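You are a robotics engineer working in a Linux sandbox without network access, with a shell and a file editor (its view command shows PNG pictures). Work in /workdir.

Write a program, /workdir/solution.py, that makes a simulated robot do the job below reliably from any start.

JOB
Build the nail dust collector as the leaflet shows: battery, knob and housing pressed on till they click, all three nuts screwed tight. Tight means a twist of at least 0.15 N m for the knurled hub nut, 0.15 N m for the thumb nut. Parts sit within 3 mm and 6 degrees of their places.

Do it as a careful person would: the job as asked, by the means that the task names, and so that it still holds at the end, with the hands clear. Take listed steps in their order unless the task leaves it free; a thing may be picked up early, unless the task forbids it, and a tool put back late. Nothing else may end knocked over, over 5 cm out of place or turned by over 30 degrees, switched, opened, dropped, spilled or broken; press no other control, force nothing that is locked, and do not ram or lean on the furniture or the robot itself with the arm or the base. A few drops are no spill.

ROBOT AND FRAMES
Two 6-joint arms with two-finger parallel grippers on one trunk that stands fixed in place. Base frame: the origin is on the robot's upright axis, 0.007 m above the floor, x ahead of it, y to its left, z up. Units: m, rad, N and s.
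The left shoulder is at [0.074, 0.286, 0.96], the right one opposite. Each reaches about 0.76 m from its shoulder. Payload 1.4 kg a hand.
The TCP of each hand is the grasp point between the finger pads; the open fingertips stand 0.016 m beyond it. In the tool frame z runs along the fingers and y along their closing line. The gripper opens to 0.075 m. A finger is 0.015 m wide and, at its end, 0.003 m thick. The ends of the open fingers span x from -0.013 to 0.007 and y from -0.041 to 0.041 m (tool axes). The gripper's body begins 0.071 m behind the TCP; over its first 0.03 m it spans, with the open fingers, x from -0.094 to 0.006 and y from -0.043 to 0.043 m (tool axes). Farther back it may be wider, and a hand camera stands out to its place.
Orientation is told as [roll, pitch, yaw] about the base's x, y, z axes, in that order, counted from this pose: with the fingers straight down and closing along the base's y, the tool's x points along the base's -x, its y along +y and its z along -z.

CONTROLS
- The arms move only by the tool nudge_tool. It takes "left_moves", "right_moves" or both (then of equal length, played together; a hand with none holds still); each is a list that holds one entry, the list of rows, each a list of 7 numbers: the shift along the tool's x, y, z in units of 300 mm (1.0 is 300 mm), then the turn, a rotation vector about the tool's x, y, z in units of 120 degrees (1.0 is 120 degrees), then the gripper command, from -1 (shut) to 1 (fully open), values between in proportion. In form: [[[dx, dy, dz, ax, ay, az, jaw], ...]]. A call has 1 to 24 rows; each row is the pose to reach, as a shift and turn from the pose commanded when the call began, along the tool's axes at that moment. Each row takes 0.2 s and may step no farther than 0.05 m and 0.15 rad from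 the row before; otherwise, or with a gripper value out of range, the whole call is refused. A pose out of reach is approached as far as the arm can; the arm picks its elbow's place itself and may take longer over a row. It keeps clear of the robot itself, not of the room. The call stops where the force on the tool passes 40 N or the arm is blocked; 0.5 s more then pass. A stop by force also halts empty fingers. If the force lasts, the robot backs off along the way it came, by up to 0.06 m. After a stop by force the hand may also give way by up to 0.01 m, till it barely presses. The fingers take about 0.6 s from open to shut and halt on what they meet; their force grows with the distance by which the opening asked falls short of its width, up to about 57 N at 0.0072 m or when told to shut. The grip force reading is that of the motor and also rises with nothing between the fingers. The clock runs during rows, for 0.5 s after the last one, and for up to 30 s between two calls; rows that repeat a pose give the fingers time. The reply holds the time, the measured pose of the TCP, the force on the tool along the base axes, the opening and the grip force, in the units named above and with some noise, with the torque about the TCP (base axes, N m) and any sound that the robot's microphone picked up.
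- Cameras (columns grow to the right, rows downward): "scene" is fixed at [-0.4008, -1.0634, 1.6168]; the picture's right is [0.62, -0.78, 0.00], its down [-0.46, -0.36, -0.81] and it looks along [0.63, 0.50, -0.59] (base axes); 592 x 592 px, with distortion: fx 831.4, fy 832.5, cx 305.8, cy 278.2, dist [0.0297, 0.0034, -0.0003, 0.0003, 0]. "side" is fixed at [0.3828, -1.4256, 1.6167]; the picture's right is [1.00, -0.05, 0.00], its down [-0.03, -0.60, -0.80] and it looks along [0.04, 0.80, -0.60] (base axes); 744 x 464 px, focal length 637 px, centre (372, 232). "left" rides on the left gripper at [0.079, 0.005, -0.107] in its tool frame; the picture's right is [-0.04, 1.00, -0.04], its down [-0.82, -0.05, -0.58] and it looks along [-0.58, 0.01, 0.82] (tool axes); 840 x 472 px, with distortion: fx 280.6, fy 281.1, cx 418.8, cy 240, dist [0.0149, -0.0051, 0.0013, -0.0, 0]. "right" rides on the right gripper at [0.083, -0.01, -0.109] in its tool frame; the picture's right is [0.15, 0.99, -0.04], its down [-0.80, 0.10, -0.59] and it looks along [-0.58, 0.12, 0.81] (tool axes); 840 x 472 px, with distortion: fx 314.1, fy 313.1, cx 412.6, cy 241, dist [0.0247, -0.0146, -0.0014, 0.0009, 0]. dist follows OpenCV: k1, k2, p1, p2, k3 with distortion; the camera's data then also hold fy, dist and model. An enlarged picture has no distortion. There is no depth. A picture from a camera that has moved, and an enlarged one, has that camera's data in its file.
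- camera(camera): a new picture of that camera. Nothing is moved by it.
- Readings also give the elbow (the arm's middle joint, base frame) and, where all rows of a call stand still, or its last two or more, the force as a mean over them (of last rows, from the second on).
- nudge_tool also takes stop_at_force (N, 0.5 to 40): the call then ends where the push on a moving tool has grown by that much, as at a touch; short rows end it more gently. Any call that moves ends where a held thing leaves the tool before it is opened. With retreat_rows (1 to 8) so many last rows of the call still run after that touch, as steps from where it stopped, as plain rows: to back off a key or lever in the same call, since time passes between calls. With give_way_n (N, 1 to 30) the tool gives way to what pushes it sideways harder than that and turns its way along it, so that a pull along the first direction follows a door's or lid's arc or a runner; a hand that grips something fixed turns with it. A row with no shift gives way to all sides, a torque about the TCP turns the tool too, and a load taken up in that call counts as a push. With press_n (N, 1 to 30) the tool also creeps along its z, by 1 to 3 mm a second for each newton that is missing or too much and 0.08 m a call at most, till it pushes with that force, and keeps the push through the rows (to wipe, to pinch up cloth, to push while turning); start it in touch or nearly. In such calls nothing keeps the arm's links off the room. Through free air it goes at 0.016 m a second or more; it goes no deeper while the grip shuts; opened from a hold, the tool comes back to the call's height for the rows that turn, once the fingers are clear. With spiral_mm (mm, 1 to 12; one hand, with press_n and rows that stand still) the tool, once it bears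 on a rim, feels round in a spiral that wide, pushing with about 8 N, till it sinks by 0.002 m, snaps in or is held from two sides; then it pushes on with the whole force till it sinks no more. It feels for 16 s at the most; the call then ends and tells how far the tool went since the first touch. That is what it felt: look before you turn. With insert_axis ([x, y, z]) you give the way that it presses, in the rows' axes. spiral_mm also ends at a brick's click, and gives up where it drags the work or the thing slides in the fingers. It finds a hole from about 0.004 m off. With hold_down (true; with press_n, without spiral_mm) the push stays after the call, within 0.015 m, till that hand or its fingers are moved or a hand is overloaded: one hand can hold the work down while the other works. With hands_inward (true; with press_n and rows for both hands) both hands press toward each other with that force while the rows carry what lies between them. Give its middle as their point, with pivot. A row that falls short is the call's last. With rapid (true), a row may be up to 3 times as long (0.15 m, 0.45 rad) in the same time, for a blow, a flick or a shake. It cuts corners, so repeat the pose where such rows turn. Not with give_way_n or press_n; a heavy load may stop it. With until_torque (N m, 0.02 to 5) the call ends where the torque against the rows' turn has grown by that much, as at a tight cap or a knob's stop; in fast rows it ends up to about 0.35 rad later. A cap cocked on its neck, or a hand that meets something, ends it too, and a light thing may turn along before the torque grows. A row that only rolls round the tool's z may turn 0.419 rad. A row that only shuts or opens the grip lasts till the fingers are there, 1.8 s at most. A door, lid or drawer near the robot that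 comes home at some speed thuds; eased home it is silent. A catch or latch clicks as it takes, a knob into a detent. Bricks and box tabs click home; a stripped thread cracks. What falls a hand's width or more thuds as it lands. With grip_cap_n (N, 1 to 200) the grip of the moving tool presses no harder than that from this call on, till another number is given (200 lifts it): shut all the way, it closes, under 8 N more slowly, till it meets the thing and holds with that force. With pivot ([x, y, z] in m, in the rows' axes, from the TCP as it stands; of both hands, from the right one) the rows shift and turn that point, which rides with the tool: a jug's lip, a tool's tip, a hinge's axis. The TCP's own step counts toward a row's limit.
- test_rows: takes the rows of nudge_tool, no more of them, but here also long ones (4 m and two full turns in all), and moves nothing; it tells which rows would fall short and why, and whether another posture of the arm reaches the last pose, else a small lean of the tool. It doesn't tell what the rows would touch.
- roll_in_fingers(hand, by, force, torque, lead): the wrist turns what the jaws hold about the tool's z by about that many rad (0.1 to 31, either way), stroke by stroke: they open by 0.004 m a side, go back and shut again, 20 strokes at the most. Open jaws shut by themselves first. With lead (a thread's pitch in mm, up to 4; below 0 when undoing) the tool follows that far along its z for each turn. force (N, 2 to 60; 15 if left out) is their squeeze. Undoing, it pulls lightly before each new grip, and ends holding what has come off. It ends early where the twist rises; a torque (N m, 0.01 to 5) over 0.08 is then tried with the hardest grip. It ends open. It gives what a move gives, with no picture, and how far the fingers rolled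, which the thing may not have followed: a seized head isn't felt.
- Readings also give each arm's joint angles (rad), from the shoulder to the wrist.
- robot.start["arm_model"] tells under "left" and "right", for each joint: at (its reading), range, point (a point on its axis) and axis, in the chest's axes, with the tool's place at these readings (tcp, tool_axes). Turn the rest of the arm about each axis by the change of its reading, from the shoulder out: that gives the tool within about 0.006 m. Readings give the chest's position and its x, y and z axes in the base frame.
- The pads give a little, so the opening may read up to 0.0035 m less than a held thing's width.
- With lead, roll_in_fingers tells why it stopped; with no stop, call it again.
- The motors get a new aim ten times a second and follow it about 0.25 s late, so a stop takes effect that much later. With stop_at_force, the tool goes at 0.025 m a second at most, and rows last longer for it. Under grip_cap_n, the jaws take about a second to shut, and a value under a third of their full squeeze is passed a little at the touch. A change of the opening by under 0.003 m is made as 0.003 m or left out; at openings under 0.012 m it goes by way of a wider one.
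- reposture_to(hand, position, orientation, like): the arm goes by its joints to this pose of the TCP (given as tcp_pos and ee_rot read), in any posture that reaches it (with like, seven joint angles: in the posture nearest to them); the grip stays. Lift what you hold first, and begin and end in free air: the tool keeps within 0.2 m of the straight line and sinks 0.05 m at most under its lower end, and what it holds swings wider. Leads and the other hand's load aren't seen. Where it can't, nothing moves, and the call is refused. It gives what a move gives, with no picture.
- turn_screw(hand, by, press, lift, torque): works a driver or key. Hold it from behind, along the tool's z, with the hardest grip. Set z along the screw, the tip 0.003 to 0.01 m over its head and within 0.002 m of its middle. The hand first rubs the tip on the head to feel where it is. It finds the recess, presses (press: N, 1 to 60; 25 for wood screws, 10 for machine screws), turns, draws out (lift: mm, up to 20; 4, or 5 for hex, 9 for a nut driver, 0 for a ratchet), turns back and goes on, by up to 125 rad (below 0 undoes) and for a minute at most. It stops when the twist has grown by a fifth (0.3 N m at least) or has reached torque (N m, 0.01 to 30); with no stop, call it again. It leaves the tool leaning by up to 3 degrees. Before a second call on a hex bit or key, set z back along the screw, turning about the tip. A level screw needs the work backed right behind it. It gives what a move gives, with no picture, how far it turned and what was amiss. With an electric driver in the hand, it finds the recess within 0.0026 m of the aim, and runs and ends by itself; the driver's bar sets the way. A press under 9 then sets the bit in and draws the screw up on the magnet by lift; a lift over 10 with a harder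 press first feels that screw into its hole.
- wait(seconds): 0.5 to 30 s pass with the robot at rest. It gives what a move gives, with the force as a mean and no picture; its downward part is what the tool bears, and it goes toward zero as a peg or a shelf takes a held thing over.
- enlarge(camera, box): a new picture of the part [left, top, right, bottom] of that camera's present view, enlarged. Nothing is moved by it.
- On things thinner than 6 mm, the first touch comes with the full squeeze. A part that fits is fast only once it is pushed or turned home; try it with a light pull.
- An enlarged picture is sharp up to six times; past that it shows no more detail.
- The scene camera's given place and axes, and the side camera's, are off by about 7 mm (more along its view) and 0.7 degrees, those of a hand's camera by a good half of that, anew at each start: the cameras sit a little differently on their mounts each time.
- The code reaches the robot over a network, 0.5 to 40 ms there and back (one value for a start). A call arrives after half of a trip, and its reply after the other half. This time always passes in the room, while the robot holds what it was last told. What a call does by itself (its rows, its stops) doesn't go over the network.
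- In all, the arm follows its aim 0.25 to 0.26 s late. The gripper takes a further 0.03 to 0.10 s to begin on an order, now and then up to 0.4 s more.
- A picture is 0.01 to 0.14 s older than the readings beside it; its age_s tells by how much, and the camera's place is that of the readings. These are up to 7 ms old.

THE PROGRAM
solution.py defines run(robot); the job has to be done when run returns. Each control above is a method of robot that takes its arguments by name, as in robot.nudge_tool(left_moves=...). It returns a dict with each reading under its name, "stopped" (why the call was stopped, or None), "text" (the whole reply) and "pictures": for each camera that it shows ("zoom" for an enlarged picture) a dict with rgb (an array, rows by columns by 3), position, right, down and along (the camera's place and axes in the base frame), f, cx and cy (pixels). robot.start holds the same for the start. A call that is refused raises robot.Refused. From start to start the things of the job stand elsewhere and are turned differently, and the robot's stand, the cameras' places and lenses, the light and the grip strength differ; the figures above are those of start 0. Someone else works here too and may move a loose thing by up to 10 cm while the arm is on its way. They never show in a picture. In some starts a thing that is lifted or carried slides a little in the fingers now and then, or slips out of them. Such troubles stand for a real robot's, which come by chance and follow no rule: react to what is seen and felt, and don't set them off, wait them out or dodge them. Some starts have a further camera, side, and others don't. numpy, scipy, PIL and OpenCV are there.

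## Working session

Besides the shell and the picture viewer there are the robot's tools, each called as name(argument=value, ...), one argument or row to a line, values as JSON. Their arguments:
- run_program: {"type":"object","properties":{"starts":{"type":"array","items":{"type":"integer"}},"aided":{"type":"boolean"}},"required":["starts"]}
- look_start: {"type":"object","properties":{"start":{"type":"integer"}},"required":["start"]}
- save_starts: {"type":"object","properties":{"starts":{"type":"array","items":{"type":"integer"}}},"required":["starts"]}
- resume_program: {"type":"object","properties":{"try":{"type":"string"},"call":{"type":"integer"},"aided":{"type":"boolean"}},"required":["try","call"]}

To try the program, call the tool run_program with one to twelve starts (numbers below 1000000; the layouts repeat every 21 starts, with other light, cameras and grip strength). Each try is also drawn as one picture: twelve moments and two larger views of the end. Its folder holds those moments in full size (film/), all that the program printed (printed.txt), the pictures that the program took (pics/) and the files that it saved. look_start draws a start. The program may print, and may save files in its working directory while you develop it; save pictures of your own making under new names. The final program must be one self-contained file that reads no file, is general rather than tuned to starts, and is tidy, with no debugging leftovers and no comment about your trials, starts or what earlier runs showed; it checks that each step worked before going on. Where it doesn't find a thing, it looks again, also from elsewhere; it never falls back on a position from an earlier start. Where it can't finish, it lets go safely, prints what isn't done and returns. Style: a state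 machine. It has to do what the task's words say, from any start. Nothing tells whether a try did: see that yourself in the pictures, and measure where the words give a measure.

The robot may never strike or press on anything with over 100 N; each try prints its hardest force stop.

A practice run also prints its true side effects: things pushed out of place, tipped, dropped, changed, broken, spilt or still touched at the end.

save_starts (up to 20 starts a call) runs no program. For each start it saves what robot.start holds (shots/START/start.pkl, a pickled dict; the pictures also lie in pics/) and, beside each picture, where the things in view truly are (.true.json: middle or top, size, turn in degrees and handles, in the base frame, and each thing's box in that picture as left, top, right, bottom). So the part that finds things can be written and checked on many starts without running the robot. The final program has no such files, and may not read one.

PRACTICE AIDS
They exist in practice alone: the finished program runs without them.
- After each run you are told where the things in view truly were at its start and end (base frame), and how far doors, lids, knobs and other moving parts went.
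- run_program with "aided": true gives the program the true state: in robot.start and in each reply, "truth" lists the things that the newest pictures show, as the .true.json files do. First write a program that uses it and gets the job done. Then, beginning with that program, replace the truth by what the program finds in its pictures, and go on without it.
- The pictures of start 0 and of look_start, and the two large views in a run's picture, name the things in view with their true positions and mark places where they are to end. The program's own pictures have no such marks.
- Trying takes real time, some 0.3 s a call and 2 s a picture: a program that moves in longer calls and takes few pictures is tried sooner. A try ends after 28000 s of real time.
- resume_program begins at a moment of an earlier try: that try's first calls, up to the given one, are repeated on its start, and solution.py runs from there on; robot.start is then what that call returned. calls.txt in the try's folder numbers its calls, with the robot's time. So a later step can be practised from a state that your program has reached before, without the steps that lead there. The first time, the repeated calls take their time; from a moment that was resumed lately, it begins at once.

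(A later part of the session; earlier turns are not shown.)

```bash
cd /workdir && ls -la . src exp tools runs && wc -l src/*.py && cat src/00_geometry.py src/10_arm.py src/20_shape.py src/22_hand.py
```

```text
.:
total 108
drwxr-xr-x 10 agent agent  4096 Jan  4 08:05 .
drwxr-xr-x 22 root  root   4096 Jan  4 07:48 ..
drwxr-xr-x  2 agent agent  4096 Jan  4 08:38 __pycache__
-rwxr-xr-x  1 agent agent   127 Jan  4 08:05 b
drwxr-xr-x  2 agent agent  4096 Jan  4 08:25 exp
drwxr-xr-x  2 agent agent  4096 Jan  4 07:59 pics
drwxr-xr-x 18 agent agent  4096 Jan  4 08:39 runs
drwxr-xr-x 28 agent agent  4096 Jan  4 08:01 shots
-rw-r--r--  1 agent agent 64317 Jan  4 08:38 solution.py
drwxr-xr-x  2 agent agent  4096 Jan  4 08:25 src
drwxr-xr-x  3 agent agent  4096 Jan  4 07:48 start0
drwxr-xr-x  2 agent agent  4096 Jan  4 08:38 tools

exp:
total 32
drwxr-xr-x  2 agent agent 4096 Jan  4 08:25 .
drwxr-xr-x 10 agent agent 4096 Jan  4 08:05 ..
-rw-r--r--  1 agent agent 2561 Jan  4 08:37 dev.py
-rw-r--r--  1 agent agent 2417 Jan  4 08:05 e1.py
-rw-r--r--  1 agent agent 2343 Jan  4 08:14 e2.py
-rw-r--r--  1 agent agent 6938 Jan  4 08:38 p1.py
-rw-r--r--  1 agent agent 1430 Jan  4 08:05 simple.py

runs:
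total 72
drwxr-xr-x 18 agent agent 4096 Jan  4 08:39 .
drwxr-xr-x 10 agent agent 4096 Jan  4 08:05 ..
drwxr-xr-x  4 agent agent 4096 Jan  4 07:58 003_start0
drwxr-xr-x  4 agent agent 4096 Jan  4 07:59 004_start0
drwxr-xr-x  4 agent agent 4096 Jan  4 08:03 006_start0
drwxr-xr-x  4 agent agent 4096 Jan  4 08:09 007_start13
drwxr-xr-x  4 agent agent 4096 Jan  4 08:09 007_start3
drwxr-xr-x  4 agent agent 4096 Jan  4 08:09 007_start4
drwxr-xr-x  4 agent agent 4096 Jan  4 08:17 008_start12
drwxr-xr-x  4 agent agent 4096 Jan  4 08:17 008_start16
drwxr-xr-x  4 agent agent 4096 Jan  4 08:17 008_start19
drwxr-xr-x  4 agent agent 4096 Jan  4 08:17 008_start2
drwxr-xr-x  4 agent agent 4096 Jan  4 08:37 009_start12
drwxr-xr-x  4 agent agent 4096 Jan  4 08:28 009_start4
drwxr-xr-x  4 agent agent 4096 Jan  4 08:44 010_start12
drwxr-xr-x  4 agent agent 4096 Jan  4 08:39 010_start13
drwxr-xr-x  4 agent agent 4096 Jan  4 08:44 010_start19
drwxr-xr-x  4 agent agent 4096 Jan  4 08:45 010_start4

src:
total 84
drwxr-xr-x  2 agent agent  4096 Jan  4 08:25 .
drwxr-xr-x 10 agent agent  4096 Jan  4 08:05 ..
-rw-r--r--  1 agent agent  2752 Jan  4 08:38 00_geometry.py
-rw-r--r--  1 agent agent  1915 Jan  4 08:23 10_arm.py
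-rw-r--r--  1 agent agent  8642 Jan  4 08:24 20_shape.py
-rw-r--r--  1 agent agent  1256 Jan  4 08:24 22_hand.py
-rw-r--r--  1 agent agent  3754 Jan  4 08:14 25_parts.py
-rw-r--r--  1 agent agent 11632 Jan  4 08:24 30_vision.py
-rw-r--r--  1 agent agent  3867 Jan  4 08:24 40_belief.py
-rw-r--r--  1 agent agent  5369 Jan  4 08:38 45_motion.py
-rw-r--r--  1 agent agent  4337 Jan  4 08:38 50_kit.py
-rw-r--r--  1 agent agent  6100 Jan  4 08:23 55_world.py
-rw-r--r--  1 agent agent  5194 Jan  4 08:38 60_plan.py

tools:
total 96
drwxr-xr-x  2 agent agent  4096 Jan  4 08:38 .
drwxr-xr-x 10 agent agent  4096 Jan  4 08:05 ..
-rw-r--r--  1 agent agent  6697 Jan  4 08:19 devmodels.py
-rw-r--r--  1 agent agent 54818 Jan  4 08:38 lib.py
-rw-r--r--  1 agent agent   676 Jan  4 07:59 mont.py
-rw-r--r--  1 agent agent  2745 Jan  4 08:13 params.json
-rw-r--r--  1 agent agent  1320 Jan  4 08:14 rlog.py
-rw-r--r--  1 agent agent  3115 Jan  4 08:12 shapefit.py
-rw-r--r--  1 agent agent  1344 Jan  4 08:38 show.py
-rw-r--r--  1 agent agent   228 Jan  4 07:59 truth.py
  119 src/00_geometry.py
   45 src/10_arm.py
  153 src/20_shape.py
   26 src/22_hand.py
  111 src/25_parts.py
  216 src/30_vision.py
  102 src/40_belief.py
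  116 src/45_motion.py
   88 src/50_kit.py
  111 src/55_world.py
  107 src/60_plan.py
 1194 total
"""Builds the nail dust collector with two soft arms and their hand cameras."""
import functools
import itertools
import math

import cv2
import numpy as np
from scipy import ndimage

MM = 1e-3
DEG = math.pi / 180
UP = np.array([0.0, 0.0, 1.0])


# ---------------------------------------------------------------- geometry

def rot_x(a):
    c, s = math.cos(a), math.sin(a)
    return np.array([[1, 0, 0], [0, c, -s], [0, s, c]])


def rot_y(a):
    c, s = math.cos(a), math.sin(a)
    return np.array([[c, 0, s], [0, 1, 0], [-s, 0, c]])


def rot_z(a):
    c, s = math.cos(a), math.sin(a)
    return np.array([[c, -s, 0], [s, c, 0], [0, 0, 1]])


def rot_exp(w):
    return cv2.Rodrigues(np.array(w, float))[0]


def rot_log(R):
    w = 0.5 * np.array([R[2, 1] - R[1, 2], R[0, 2] - R[2, 0], R[1, 0] - R[0, 1]])
    s, c = math.sqrt(w @ w), (R[0, 0] + R[1, 1] + R[2, 2] - 1) / 2
    if s < 1e-4:
        return w if c > 0 else cv2.Rodrigues(np.array(R, float))[0].ravel()
    return w * (math.atan2(s, c) / s)


def pose(p=(0, 0, 0), R=None):
    T = np.eye(4)
    T[:3, 3] = p
    if R is not None:
        T[:3, :3] = R
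    return T


def inv(T):
    return pose(-T[:3, :3].T @ T[:3, 3], T[:3, :3].T)


def apply(T, points):
    return np.asarray(points, float) @ T[:3, :3].T + T[:3, 3]


def shifted(T, d):
    return pose(T[:3, 3] + d, T[:3, :3])


def raised(T, dz):
    return shifted(T, UP * dz)


def nudged(T, d):
    """T shifted by d[:3] and turned about its own origin by d[3:], both in the outer frame's axes."""
    R = rot_exp(d[3:6]) @ T[:3, :3]
    return pose(T[:3, 3] + d[:3], 1.5 * R - 0.5 * R @ R.T @ R)


def gap(A, B):
    """The d for which nudged(B, d) is A."""
    return np.concatenate([A[:3, 3] - B[:3, 3], rot_log(A[:3, :3] @ B[:3, :3].T)])


def norm(v):
    return math.sqrt(np.dot(v, v))


def unit(v):
    v = np.asarray(v, float)
    return v / np.maximum(np.linalg.norm(v, axis=-1, keepdims=True), 1e-12)


def wrap(a, period=2 * math.pi):
    return (a + period / 2) % period - period / 2


def heading(v):
    return math.atan2(v[1], v[0])


def lean(T):
    return math.acos(min(1.0, max(-1.0, T[2, 2])))


def hand_axes(yaw, tilt=0.0, roll=0.0):
    """Tool axes: fingers down, then tilted ahead (away from the camera's side) and turned about the vertical."""
    return rot_z(yaw) @ rot_y(math.pi - tilt) @ rot_z(roll)



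def twice(R):
    return np.kron(np.eye(2), R)


def lever(r):
    """Carries a nudge over to a point at r from its origin."""
    L = np.eye(6)
    L[:3, 3:] = np.cross(r, np.eye(3))
    return L


def spread(shift, turn):
    """Six standard deviations, from one or three in mm and one or three in degrees."""
    return np.concatenate([np.ones(3) * shift * MM, np.ones(3) * turn * DEG])

# ---------------------------------------------------------------- arm kinematics

SHOULDER_OUT, UPPER_ARM, FOREARM, ELBOW_CRANK, WRIST_LINK = 0.02, 0.264, 0.25224, 0.24017, 0.074
WRIST_TO_TCP = np.array([0.044, 0.0, 0.1663])
JOINT_LOW = np.array([-2.58, -1.53, 0.40, -1.53, -1.53, -2.05])
JOINT_HIGH = np.array([2.58, 2.05, 3.05, 1.53, 1.53, 2.05])


def forward(base, q):
    """Tool pose, and a point and the axis of every joint."""
    R1 = rot_z(q[0])
    R2 = R1 @ rot_y(q[1])
    R3 = R1 @ rot_y(q[1] + q[2] - ELBOW_CRANK)
    R4 = R1 @ rot_y(q[1] + q[2] + q[3])
    R6 = R4 @ rot_x(q[4]) @ rot_z(q[5])
    p2 = base + R1[:, 0] * SHOULDER_OUT
    p3 = p2 + R2[:, 2] * UPPER_ARM
    p4 = p3 + R3[:, 2] * FOREARM
    p5 = p4 + R4[:, 2] * WRIST_LINK
    axes = np.array([UP, R1[:, 1], R1[:, 1], R1[:, 1], R4[:, 0], R6[:, 2]])
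    return pose(p5 + R6 @ WRIST_TO_TCP, R6), np.array([base, p2, p3, p4, p5, p5]), axes


def inverse(base, T, margin=0.0):
    """Joint angles for a tool pose, or None where it is out of reach. Without a margin no limit is heeded."""
    w = T[:3, 3] - T[:3, :3] @ WRIST_TO_TCP - base
    q1 = heading(w)
    M = rot_z(-q1) @ T[:3, :3]
    pitch = math.atan2(M[0, 2], M[2, 2]) % (2 * math.pi)
    r = math.hypot(w[0], w[1]) - SHOULDER_OUT - WRIST_LINK * math.sin(pitch)
    z = w[2] - WRIST_LINK * math.cos(pitch)
    c = (r * r + z * z - UPPER_ARM ** 2 - FOREARM ** 2) / (2 * UPPER_ARM * FOREARM)
    if abs(c) > 1 and margin is not None:
        return None
    bend = math.acos(min(1.0, max(-1.0, c)))
    q2 = math.atan2(r, z) - math.atan2(FOREARM * math.sin(bend), UPPER_ARM + FOREARM * c)
    q3 = bend + ELBOW_CRANK
    q = np.array([q1, q2, q3, pitch - q2 - q3, -math.asin(min(1.0, max(-1.0, M[1, 2]))), math.atan2(M[1, 0], M[1, 1])])
    return q if margin is None or leeway(q) > margin else None


def leeway(q):
    return np.minimum(q - JOINT_LOW, JOINT_HIGH - q).min()


# ---------------------------------------------------------------- shapes made of convex solids

BLACK, SLATE, GREY, WHITE, STEEL, BLUE, PINK, GREEN, BRASS, HOLE, CREASE = range(11)


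class Shape:
    """Convex solids with sample points on their edges. It is described in mm and kept in m."""

    def __init__(self, spacing, creases=True):
        self.spacing, self.creases = spacing, creases
        self.solids, self.samples = [], []

    def _edge(self, a, b, n1, n2, radius, material, side=0, owner=None):
        count = max(1, int(norm(b - a) / self.spacing + 0.37))
        owner = len(self.solids) if owner is None else owner
        for t in (np.arange(count) + 0.5) / count:
            self.samples.append([*(a + (b - a) * t), *unit(b - a), *n1, *n2, radius, side, material, owner])

    @staticmethod
    def _faces(low, high):
        """Outward normals of the sides, the bottom and the top between two rings, and a point of each."""
        sides = np.cross(np.roll(low + high, -1, 0) - low - high, np.roll(high - low, -1, 0) + high - low)
        normals = unit(np.vstack([sides] + [np.cross(r[1] - r[0], r[2] - r[1]) for r in (low, high)]))
        points = np.vstack([(np.roll(low + high, -1, 0) + low + high) / 4, low.mean(0), high.mean(0)])
        normals *= np.sign(np.sum(normals * (points - (low + high).mean(0) / 2), 1))[:, None]
        return normals, points

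    def _solid(self, low, high, material, grow=0.0):
        normals, points = self._faces(low, high)
        corners = np.vstack([low, high])
        corners = corners + grow * np.sign(corners - corners.mean(0))
        self.solids.append((normals, np.sum(normals * points, 1) + grow, material, corners))

    def prism(self, low, high, material, radius=0.0, edges="xyz"):
        """Edges: x and y name alternate edges of both rings, t those of the top ring, z those between the rings."""
        low, high = np.array(low, float), np.array(high, float)
        n, _ = self._faces(low, high)
        count = len(low)
        for i in range(count):
            j = (i + 1) % count
            if "xy"[i % 2] in edges:
                self._edge(low[i], low[j], n[i], n[-2], radius, material)
            if "xy"[i % 2] in edges or "t" in edges:
                self._edge(high[i], high[j], n[i], n[-1], radius, material)
            if "z" in edges:
                self._edge(low[j], high[j], n[i], n[j], radius, material)
        self._solid(low, high, material, radius)

    def box(self, x, y, z, material, radius=0.0, edges="xyz", place=np.eye(4)):
        (x0, x1), (y0, y1), (z0, z1) = [(min(s) + radius, max(s) - radius) for s in (x, y, z)]
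        rings = [apply(place, [(x0, y0, h), (x1, y0, h), (x1, y1, h), (x0, y1, h)]) for h in (z0, z1)]
        self.prism(*rings, material, radius, edges)

    def _rim(self, centre, radius, flat, outward, material, bevel=0.0, owner=None):
        count = max(12, int(2 * math.pi * radius / self.spacing + 0.37))
        for a in np.arange(count) * 2 * math.pi / count:
            R = rot_z(a)
            p = np.array(centre, float) + R[:, 0] * (radius - bevel) - UP * flat * bevel
            self._edge(p - R[:, 1] * 0.01, p + R[:, 1] * 0.01, UP * flat, R @ outward, bevel, material, owner=owner)

    def cylinder(self, x, y, z, radius, material, top_radius=None, edges="btz", bevel=0.0):
        """Edges: b names the bottom rim, t the top rim, z the sides."""
        top_radius = top_radius or radius
        outward = unit([z[1] - z[0], 0, radius - top_radius])
        if "b" in edges:
            self._rim((x, y, z[0]), radius, -1, outward, material, bevel)
        if "t" in edges:
            self._rim((x, y, z[1]), top_radius, 1, outward, material, bevel)
        if "z" in edges:
            for side in (-1, 1):
                self._edge(np.array([x, y, z[0] + bevel]), np.array([x, y, z[1] - bevel]), UP, UP, radius, material, side)
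        ring = np.array([rot_z(a)[:, 0] for a in np.arange(14) * math.pi / 7])
        self._solid(ring * radius + (x, y, z[0]), ring * top_radius + (x, y, z[1]), material)

    def pin(self, x, y, z):
        self.cylinder(x, y, (z[0], z[1] - 2), 3, STEEL, edges="z")
        self.cylinder(x, y, (z[1] - 2, z[1]), 3, STEEL, 1.7, edges="t")

    def hole(self, x, y, z, radius, facing=1, material=HOLE):
        self._rim((x, y, z), radius, facing, np.array([1.0, 0, 0]), material, owner=-1)

    def patch(self, x, y, z, material, place=np.eye(4)):
        """A rectangle drawn on a face that looks along z."""
        ring = apply(place, [(x[0], y[0], z), (x[1], y[0], z), (x[1], y[1], z), (x[0], y[1], z)])
        for a, b in zip(ring, np.roll(ring, -1, 0)):
            self._edge(a, b, place[:3, 2], unit((a + b) / 2 - ring.mean(0)), 0.0, material, owner=-1)

    def done(self):
        s = np.array(self.samples).reshape(-1, 16)
        s = s[np.random.default_rng(0).permutation(len(s))]
        self.anchor, self.tangent, self.n1, self.n2 = s[:, 0:3] * MM, s[:, 3:6], s[:, 6:9], s[:, 9:12]
        self.radius, self.side = s[:, 12] * MM, s[:, 13]
        self.material, self.owner = s[:, 14].astype(int), s[:, 15].astype(int)
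        self.normals = np.vstack([solid[0] for solid in self.solids])
        self.offsets = np.concatenate([solid[1] for solid in self.solids]) * MM
        self.first = np.cumsum([0] + [len(solid[1]) for solid in self.solids[:-1]])
        self.materials = np.array([solid[2] for solid in self.solids])
        self.corners = np.vstack([solid[3] for solid in self.solids]) * MM
        self.low, self.high = self.corners.min(0), self.corners.max(0)
        self.middle = (self.low + self.high) / 2
        self.extent = np.linalg.norm(self.corners - self.middle, axis=1).max()
        self.probes = np.vstack([self.corners, self.anchor[:150]])
        return self

    def hits(self, eye, points):
        """For each solid and ray from the eye, where the ray enters: 1 is at its point, inf is a miss."""
        along = (self.normals @ (points - eye).T).astype(np.float32)
        along[np.abs(along) < 1e-9] = 1e-9
        t = (self.offsets - self.normals @ eye).astype(np.float32)[:, None] / along
        inward, outward = np.where(along < 0, t, -np.inf), np.where(along > 0, t, np.inf)
        spans = list(zip(self.first, [*self.first[1:], None]))
        enter = np.array([inward[a:b].max(0) for a, b in spans])
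        leave = np.array([outward[a:b].min(0) for a, b in spans])
        return np.where((enter < leave) & (enter > 0), enter, np.inf)

    def distance(self, points):
        """How far at least the points are from the shape; below zero inside it."""
        beyond = points @ self.normals.T - self.offsets
        return np.maximum.reduceat(beyond, self.first, axis=1).min(1)

    def outline(self, eye):
        """Edge points as seen from the eye: places, directions across the edge, materials, and which are in view."""
        ray = eye - self.anchor
        across = np.cross(self.tangent, ray)
        clear = np.linalg.norm(across, axis=1)
        across, ray = unit(across), unit(ray)
        f1, f2 = np.sum(self.n1 * ray, 1), np.sum(self.n2 * ray, 1)
        drawn, smooth = self.owner < 0, self.side != 0
        outward = np.where(drawn[:, None], self.n2, self.n1 + self.n2)
        across *= np.where(smooth, self.side, np.sign(np.sum(across * outward, 1) + 1e-9))[:, None]
        crease = ~drawn & ~smooth & (f1 > 0.15) & (f2 > 0.15) & (self.radius < 1.1 * MM)
        shown = np.where(drawn, f1 > 0.2, np.where(smooth, clear > 2.5 * self.radius, (f1 * f2 < 0) | crease))
        grazing = np.minimum(self.radius / np.maximum(clear, 1e-9), 0.9)[:, None]
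        toward = unit(ray - self.tangent * np.sum(ray * self.tangent, 1)[:, None])
        points = self.anchor + self.radius[:, None] * np.where(
            crease[:, None], unit(outward), across * np.sqrt(1 - grazing ** 2) + toward * grazing)
        return points, across, np.where(crease, CREASE, self.material), shown



def separation(a, b, limit):
    """About how far apart two bodies (shape, scale, pose) are, up to the limit."""
    for (shape, scale, T), (other, other_scale, other_T) in ((a, b), (b, a)):
        relative = inv(T) @ other_T
        if norm(apply(relative, other.middle * other_scale) - shape.middle * scale) > (
                shape.extent * scale + other.extent * other_scale + limit):
            break
        points = apply(relative, other.probes * other_scale) / scale
        points = points[np.all((points > shape.low - abs(limit)) & (points < shape.high + abs(limit)), 1)]
        if len(points):
            limit = min(limit, shape.distance(points).min() * scale)
    return limit


# ---------------------------------------------------------------- the hand, in mm in the tool frame

# Sections of a finger: z, front x, back x, and its inner and outer face counted from the opening.
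FINGER = [(16.2, 6.3, -2.6, 0.6, 1.9), (14.7, 7.0, -5.5, 0.0, 2.8), (-10.5, 6.5, -27.7, 0.6, 7.6),
          (-16.5, 6.9, -33.0, 1.1, 9.5), (-47.2, 6.9, -66.0, 3.5, 22.4), (-53.6, 8.3, -87.7, 2.7, 23.7)]
PINCH = np.array([0.0, 0.0, 10 * MM])
FULL_OPENING = 0.075


@functools.lru_cache(maxsize=None)
def hand_shape(opening, fine=False):
    s = Shape(1.0, creases=False)
    for k in (-1, 1):
        rings = [[(x, k * (opening / 2 + y), z) for x, y in ((f, i), (f, o), (b, i + 0.6 * (o - i)), (b, i))]
                 for z, f, b, i, o in FINGER]
        for j, (low, high) in enumerate(zip(rings[1:], rings)):
            s.spacing = (1.2 if j else 0.25) if fine else 30
            s.prism(low, high, BLACK, edges="z" if j else "zt")
    if not fine:
        s.box((-94, 8), (-62, 62), (-101, -60), BLACK)
        s.box((-78, -10), (-34, 34), (-200, -101), BLACK)
        s.box((-10, 80), (-8, 8), (-125, -100), BLACK, edges="x")
        s.box((-16, 16), (-20, 20), (-16, 16), BLACK, place=pose((81, 0, -108), rot_y(-35 * DEG)))
    return s.done()
```

```bash
cd /workdir && cat src/25_parts.py src/30_vision.py
```

```text
# ---------------------------------------------------------------- the kit, in mm at its nominal size

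FAN_X, POST, PLATE_TOP, POD_TOP, BAY_FLOOR, STUD_Y = -28, 40, 12, 32, 18, 71
BAY, KNOB_SHAFT = (68, 26), (68, -36)


def span(half, middle=0.0):
    return middle - half, middle + half


def quarter_turns(x=0.0, first=0.0):
    return [pose((x, 0, 0), rot_z(first + k * math.pi / 2)) for k in range(4)]


def chassis_shape():
    s = Shape(2.5)
    s.box(span(100), span(70), (0, PLATE_TOP), SLATE, 3.5)
    s.box((41, 95), span(59), (PLATE_TOP - 0.5, POD_TOP), GREY, 0.4, edges="y")
    s.box((46, 90), span(64), (PLATE_TOP - 0.5, POD_TOP), GREY, 0.4, edges="x")
    for x, y in itertools.product((46, 90), span(59)):
        s.cylinder(x, y, (PLATE_TOP, POD_TOP), 5, GREY, edges="z")
    s.patch(span(17.3, BAY[0]), span(23.3, BAY[1]), POD_TOP, HOLE)
    s.pin(*KNOB_SHAFT, (POD_TOP, 44))
    for place in quarter_turns(FAN_X):
        s.pin(*apply(place, (POST, POST, 0))[:2], (PLATE_TOP, 34))
        s.box(span(1.4, 55.8), span(20), (10, 20), WHITE, 1.3, place=place)
    return s.done()


def housing_shape():
    s = Shape(3)
    for k, place in enumerate(quarter_turns()):
        s.box((58, 62), span(62), (0, 72), GREY, 0.5, "yz" if k % 2 else "y", place)
        s.box((54, 58), span(40), (59, 62), GREY, 0.0, "", place)
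        for i in range(-4, 5):
            s.patch((-29, -7), span(2.45, 11 * i), 62, BLACK, place @ pose(R=rot_y(math.pi / 2)))
    for k in (-1, 1):
        s.box(span(12), (k * 61, k * 80), (62, 72), GREY, 1.0)
        s.pin(0, k * STUD_Y, (72, 90))
    return s.done()


def filter_shape():
    s = Shape(2.5)
    for place in quarter_turns():
        s.box((53.3, 57.3), span(57.3), (0, 10), BLACK, 0.6, "y", place)
    s.box(span(53.3), span(53.3), (0, 8), WHITE, edges="")
    for k in (-1, 1):
        s.box(span(1.4, k * 35), span(16), (0, 26), BLACK, 0.6)
    return s.done()


def grille_shape():
    s = Shape(2.5)
    for k in (-1, 1):
        s.box(span(62), (k * 56, k * 62), (0, 4), PINK, 0.6, "x")
        s.box((k * 53.2, k * 62), span(57), (0, 4), PINK, 0.6, "y")
        s.box(span(12), (k * 59, k * 80), (0, 4), PINK, 1.2)
        s.hole(0, k * STUD_Y, 4, 3.6)
    for i in range(-3, 4):
        s.box(span(3, 14 * i), span(57), (0, 4), PINK, 0.6, "y")
    s.box(span(6), span(30), (4, 18), PINK, 3)
    return s.done()


def motor_shape():
    s = Shape(1.5)
    for place in quarter_turns(first=math.pi / 4):
        x, y, _ = apply(place, (POST * math.sqrt(2), 0, 0))
        s.box((16, 50.5), span(5), (0, 4), BLACK, 0.6, "x", place)
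        s.cylinder(x, y, (0, 4), 8, BLACK, bevel=0.5)
        s.hole(x, y, 4, 3.6, material=CREASE)
    s.cylinder(0, 0, (0, 18), 17, STEEL, edges="tz", bevel=0.6)
    s.pin(0, 0, (18, 47))
    return s.done()


def impeller_shape():
    s = Shape(1.5)
    s.cylinder(0, 0, (0, 18), 16, GREEN, bevel=0.5)
    s.hole(0, 0, 18, 3.35)
    s.hole(0, 0, 0, 3.35, -1)
    for k in range(6):
        s.box((14, 47), span(10), span(1), GREEN, 0.7, place=pose((0, 0, 5.5), rot_z(k * math.pi / 3) @ rot_x(24 * DEG)))
    return s.done()


def battery_shape():
    s = Shape(1.5)
    s.box(span(17), span(23), (0, 30), BLACK, 0.5)
    s.box(span(17), span(23), (29, 44), GREEN, 3.5)
    return s.done()


def knob_shape():
    s = Shape(0.7)
    s.cylinder(0, 0, (0, 14), 11, PINK, edges="bz", bevel=1.0)
    s.cylinder(0, 0, (13, 14), 11, PINK, edges="t")
    s.cylinder(0, 0, (14, 16), 11, PINK, 9, edges="t")
    s.hole(0, 0, 0, 3.35, -1)
    return s.done()


def ring_shape(radius, height, material):
    s = Shape(0.6)
    s.cylinder(0, 0, (0, height), radius, material, bevel=0.5)
    s.hole(0, 0, height, 3.35)
    s.hole(0, 0, 0, 3.35, -1)
    return s.done()


# ---------------------------------------------------------------- pictures and edge fitting

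def ramp(x, low, high):
    return np.clip((x - low) / (high - low), 0, 1)


def likeness(rgb, material):
    """How well colours suit a material (0 to 1), and a value that falls where the material ends."""
    r, g, b = np.moveaxis(np.log(rgb + 12), -1, 0)
    light = (r + g + b) / 3
    tint = np.maximum(np.abs(r - g), np.abs(b - g) * 0.8)
    if material == BLUE:
        value = b - (r + g) / 2
        return ramp(value, 0.3, 0.55) * ramp(b - g, 0.15, 0.3), value
    if material == PINK:
        return ramp(r - g, 0.1, 0.22) * ramp(b - g + 0.25 * (r - g), -0.05, 0.05), r - g + 0.5 * (b - g)
    if material == GREEN:
        return ramp(g - r, 0.14, 0.3) * ramp(g - b, -0.14, -0.03), g - r + 0.3 * (g - b)
    if material == BRASS:
        return np.maximum(ramp(r - b, 0.5, 0.8), ramp(light, 5.2, 5.4) * ramp(r - b, 0.05, 0.2)), None
    if material == BLACK:
        return ramp(-light, -4.75, -4.25) * ramp(-tint, -0.4, -0.25), -light
    if material == SLATE:
        return ramp(-tint, -0.35, -0.2) * ramp(b - r, -0.35, -0.15), b - r - light
    if material == GREY:
        return ramp(-tint, -0.3, -0.17) * ramp(light, 3.9, 4.4) * ramp(b - r, -0.35, -0.2), None
    if material == WHITE:
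        return ramp(-tint, -0.3, -0.17) * ramp(light, 4.0, 4.6), light
    return np.ones_like(light), (-light if material == HOLE else None)


def contrast(inside, outside):
    step = inside - outside
    grey = step.mean(-1, keepdims=True)
    return np.sqrt(grey[..., 0] ** 2 + np.sum((step - grey) ** 2, -1))


def edge_response(inside, outside, material):
    """How much two colours look like the inside and the outside of an edge of that material (0 to 1)."""
    strength = (contrast(inside, outside) / (3.0 + 0.02 * (inside + outside).mean(-1))) ** 2
    suits, value = likeness(inside, material)
    response = strength / (strength + 2) * (0.25 + 0.75 * suits)
    if value is not None:
        response *= 0.15 + 0.85 * ramp(value - likeness(outside, material)[1], -0.02, 0.04)
    return response


class View:
    """An undistorted picture."""

    def __init__(self, picture, gain=1.0):
        self.rgb = picture["rgb"].astype(np.float32) * np.float32(gain)
        self.f = picture["f"]
        self.centre = np.array([picture["cx"], picture["cy"]]) - 0.5
        self.size = np.array(self.rgb.shape[1::-1])
        self.blurred = {}

    def project(self, points):
        return points[..., :2] / np.maximum(points[..., 2:], 1e-3) * self.f + self.centre

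    def ray(self, uv):
        return np.append((np.asarray(uv) - self.centre) / self.f, 1.0)

    def contains(self, uv, border=3):
        return np.all((uv > border) & (uv < self.size - 1 - border), -1)

    def colours(self, uv, blur):
        blur = round(blur, 1)
        if blur not in self.blurred:
            self.blurred[blur] = cv2.GaussianBlur(self.rgb, (0, 0), blur)
        return cv2.remap(self.blurred[blur], uv.astype(np.float32), None, cv2.INTER_LINEAR,
                         borderMode=cv2.BORDER_REPLICATE)


class Outline:
    """The edge points of a shape that a view shows. T and the others' poses are in the camera's frame."""

    def __init__(self, view, shape, scale, T, others=(), most=400, clip=True):
        eye = inv(T)[:3, 3] / scale
        points, across, material, shown = shape.outline(eye)
        self.share = 1 / max(shown.sum(), 1)
        seen = apply(T, points * scale)
        shown &= seen[:, 2] > 0.03
        if clip:
            shown &= view.contains(view.project(seen))
        index = np.flatnonzero(shown)[:3 * most]
        self.share *= shown.sum() / max(len(index), 1)
        points, across, material = points[index], across[index], material[index]
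        reach = np.linalg.norm(points - eye, axis=1)
        hidden, behind = np.zeros(len(index), bool), None
        for side in (-0.3 * MM, 0.5 * MM):
            probe = points + across * side
            hits, materials = [shape.hits(eye, probe)], [shape.materials]
            solid = np.flatnonzero(shape.owner[index] >= 0)
            hits[0][shape.owner[index][solid], solid] = np.inf
            probe = apply(T, probe * scale)
            for other, other_scale, other_T in others:
                middle = apply(other_T, other.middle * other_scale)
                if len(index) and np.linalg.norm(np.cross(unit(probe), middle), axis=1).min() < other.extent * other_scale:
                    back = inv(other_T)
                    hits.append(other.hits(back[:3, 3] / other_scale, apply(back, probe) / other_scale))
                    materials.append(other.materials)
            hits = np.vstack(hits)
            nearest = (hits.min(0) - 1) * reach
            hidden |= nearest < np.where(shape.owner[index] < 0, -3 * MM, -1.2 * MM)
            behind = np.where(np.isfinite(nearest), np.concatenate(materials)[hits.argmin(0)], -1)
        material = np.where(behind == material, CREASE, material)
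        self.share *= np.sum(~hidden)
        keep = np.flatnonzero(~hidden & (shape.creases | (material != CREASE)))[:most]
        self.index, self.points, self.material = index[keep], points[keep] * scale, material[keep]
        self.weight = np.where(self.material == CREASE, 0.4, np.where(self.material == STEEL, 0.6, 1.0))
        self.uv = view.project(apply(T, self.points))
        along = view.project(apply(T, self.points + shape.tangent[self.index] * 1e-4)) - self.uv
        out = view.project(apply(T, self.points + across[keep] * 1e-4)) - self.uv
        normal = unit(along[:, ::-1] * (1, -1))
        self.normal = normal * np.sign(np.sum(normal * out, 1) + 1e-12)[:, None]


def edge_candidates(view, outline, step, count):
    """Along each point's normal, the four best edges: their distances in pixels and their responses."""
    n = outline.normal
    uv = outline.uv[:, None] + n[:, None] * (np.arange(-count - 2, count + 3) * step)[None, :, None]
    sideways = (n[:, ::-1] * (1, -1))[:, None] * step * 1.7
    colours = sum(view.colours(uv + sideways * k, 0.8 * step) for k in (-1, 0, 1)) / 3
    slope = contrast(colours[:, :-2], colours[:, 2:])
    before, here, after = slope[:, :-2], slope[:, 1:-1], slope[:, 2:]
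    response = np.zeros_like(here)
    for material in np.unique(outline.material):
        rows = outline.material == material
        response[rows] = edge_response(colours[rows, :-4], colours[rows, 4:], material)
    response *= (here >= before) & (here > after)
    place = np.arange(-count, count + 1) + np.clip((after - before) / (4 * here - 2 * (before + after) + 1e-6), -1, 1)
    best = np.argsort(-response, 1)[:, :4]
    return np.take_along_axis(place, best, 1) * step, np.take_along_axis(response, best, 1)


def edge_jacobian(view, outline, T):
    """How the points move along their normals as T is nudged."""
    arm = outline.points @ T[:3, :3].T
    p = arm + T[:3, 3]
    n = outline.normal
    g = np.column_stack([n, -np.sum(n * p[:, :2], 1) / p[:, 2]]) * (view.f / p[:, 2:])
    return np.hstack([g, np.cross(arm, g)]), np.sum((view.project(p) - outline.uv) * n, 1)


class Fit:
    """A shape's pose in the camera's frame, drawn to the picture's edges from a start within reach pixels."""

    def __init__(self, view, shape, scale, start, expected, covariance, others=(), reach=12.0):
        self.T, self.score, self.share, self.count = start, 0.0, 0.0, 0
        firmness = np.linalg.inv(covariance)
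        reaches = [reach / 2.5 ** k for k in range(4) if reach / 2.5 ** k > 5.5] + [5.0, 4.0]
        for reach in reaches:
            outline = Outline(view, shape, scale, self.T, others, 500 if reach < 4.5 else 250)
            if len(outline.uv) < 20:
                return
            step = max(1.0, round(reach / 10))
            places, responses = edge_candidates(view, outline, step, int(reach / step) + 1)
            for sigma in np.geomspace(reach / 2.5, reach / 5, 5):
                J, moved = edge_jacobian(view, outline, self.T)
                misses = places - moved[:, None]
                odds = responses ** 2 * np.exp(-0.5 * (misses / sigma) ** 2)
                total = odds.sum(1)
                miss = np.sum(odds * misses, 1) / (total + 1e-9)
                weight = outline.weight * total / (total + 0.1) / sigma ** 2 * min(1.0, 80 / len(miss))
                self.information, pull = J.T @ (J * weight[:, None]), J.T @ (weight * miss)
                change = np.linalg.solve(self.information + firmness, pull + firmness @ gap(expected, self.T))
                self.T, self.pull = nudged(self.T, change), pull - self.information @ change
        slack = max(1.2, 0.25 * MM * view.f / norm(self.T[:3, 3]))
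        self.matched = np.max(responses * np.exp(-0.5 * (misses / slack) ** 2), 1)
        self.score = float(np.average(self.matched, weights=outline.weight))
        self.outline, self.share, self.count = outline, outline.share, len(miss)


def search(view, shape, scale, poses, radius, others=(), best=3, cells=70):
    """Slides the outline of each pose over the picture by up to radius (m). Gives the best (score, pose, reach)."""
    outlines = [(T, Outline(view, shape, scale, T, others, 110, clip=False)) for T in poses]
    outlines = [(T, o) for T, o in outlines if len(o.uv) > 15]
    if not outlines:
        return []
    middle = apply(poses[0], shape.middle * scale)
    per_metre = view.f / max(middle[2], 0.05)
    step = max(1.0, min(2 * shape.extent / 24, max(2 * shape.extent / cells, 0.8 * MM)) * per_metre)
    span = int(radius * per_metre / step) + 1
    every = np.vstack([o.uv for _, o in outlines]).clip(-0.5 * view.size, 1.5 * view.size)
    origin = every.min(0) - (span + 1) * step
    width, height = ((every.max(0) - origin) / step).astype(int) + span + 3
    grid = origin + np.stack(np.meshgrid(np.arange(width), np.arange(height)), -1) * step
    inside = view.contains(grid, 0)
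    maps = {}

    def response_map(material, direction):
        if (material, direction) not in maps:
            n = rot_z(direction * math.pi / 8)[:2, 0] * step
            a, b, c, d = (view.colours(grid + k, 0.6 * step) for k in (-1.2 * n, 1.2 * n, n[::-1] * (1, -1), n[::-1] * (-1, 1)))
            across, along = contrast(a, b), contrast(c, d)
            response = edge_response(a, b, material) * across ** 2 / (across ** 2 + 5 * along ** 2 + 20)
            maps[material, direction] = np.where(inside, response, np.float32(0.2))
        return maps[material, direction]

    found = []
    for T, outline in outlines:
        cell = np.rint((outline.uv.clip(-0.5 * view.size, 1.5 * view.size) - origin) / step).astype(int) - span
        directions = np.rint(np.arctan2(outline.normal[:, 1], outline.normal[:, 0]) * 8 / math.pi).astype(int) % 16
        total = np.zeros((2 * span + 1, 2 * span + 1), np.float32)
        for (u, v), direction, material, weight in zip(cell.tolist(), directions.tolist(), outline.material.tolist(),
                                                       (outline.weight / outline.weight.sum()).tolist()):
            total += weight * response_map(material, direction)[v:v + 2 * span + 1, u:u + 2 * span + 1]
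        peaks = np.argwhere(total == cv2.dilate(total, np.ones((5, 5), np.uint8)))
        centre = apply(T, shape.middle * scale)
        for v, u in peaks[np.argsort(-total[peaks[:, 0], peaks[:, 1]])[:best]]:
            to = view.ray(view.project(centre) + (np.array([u, v]) - span) * step) * centre[2]
            found.append((float(total[v, u]), shifted(T, to - centre), 3.0 * step + 3))
    return sorted(found, key=lambda item: -item[0])[:best]
```

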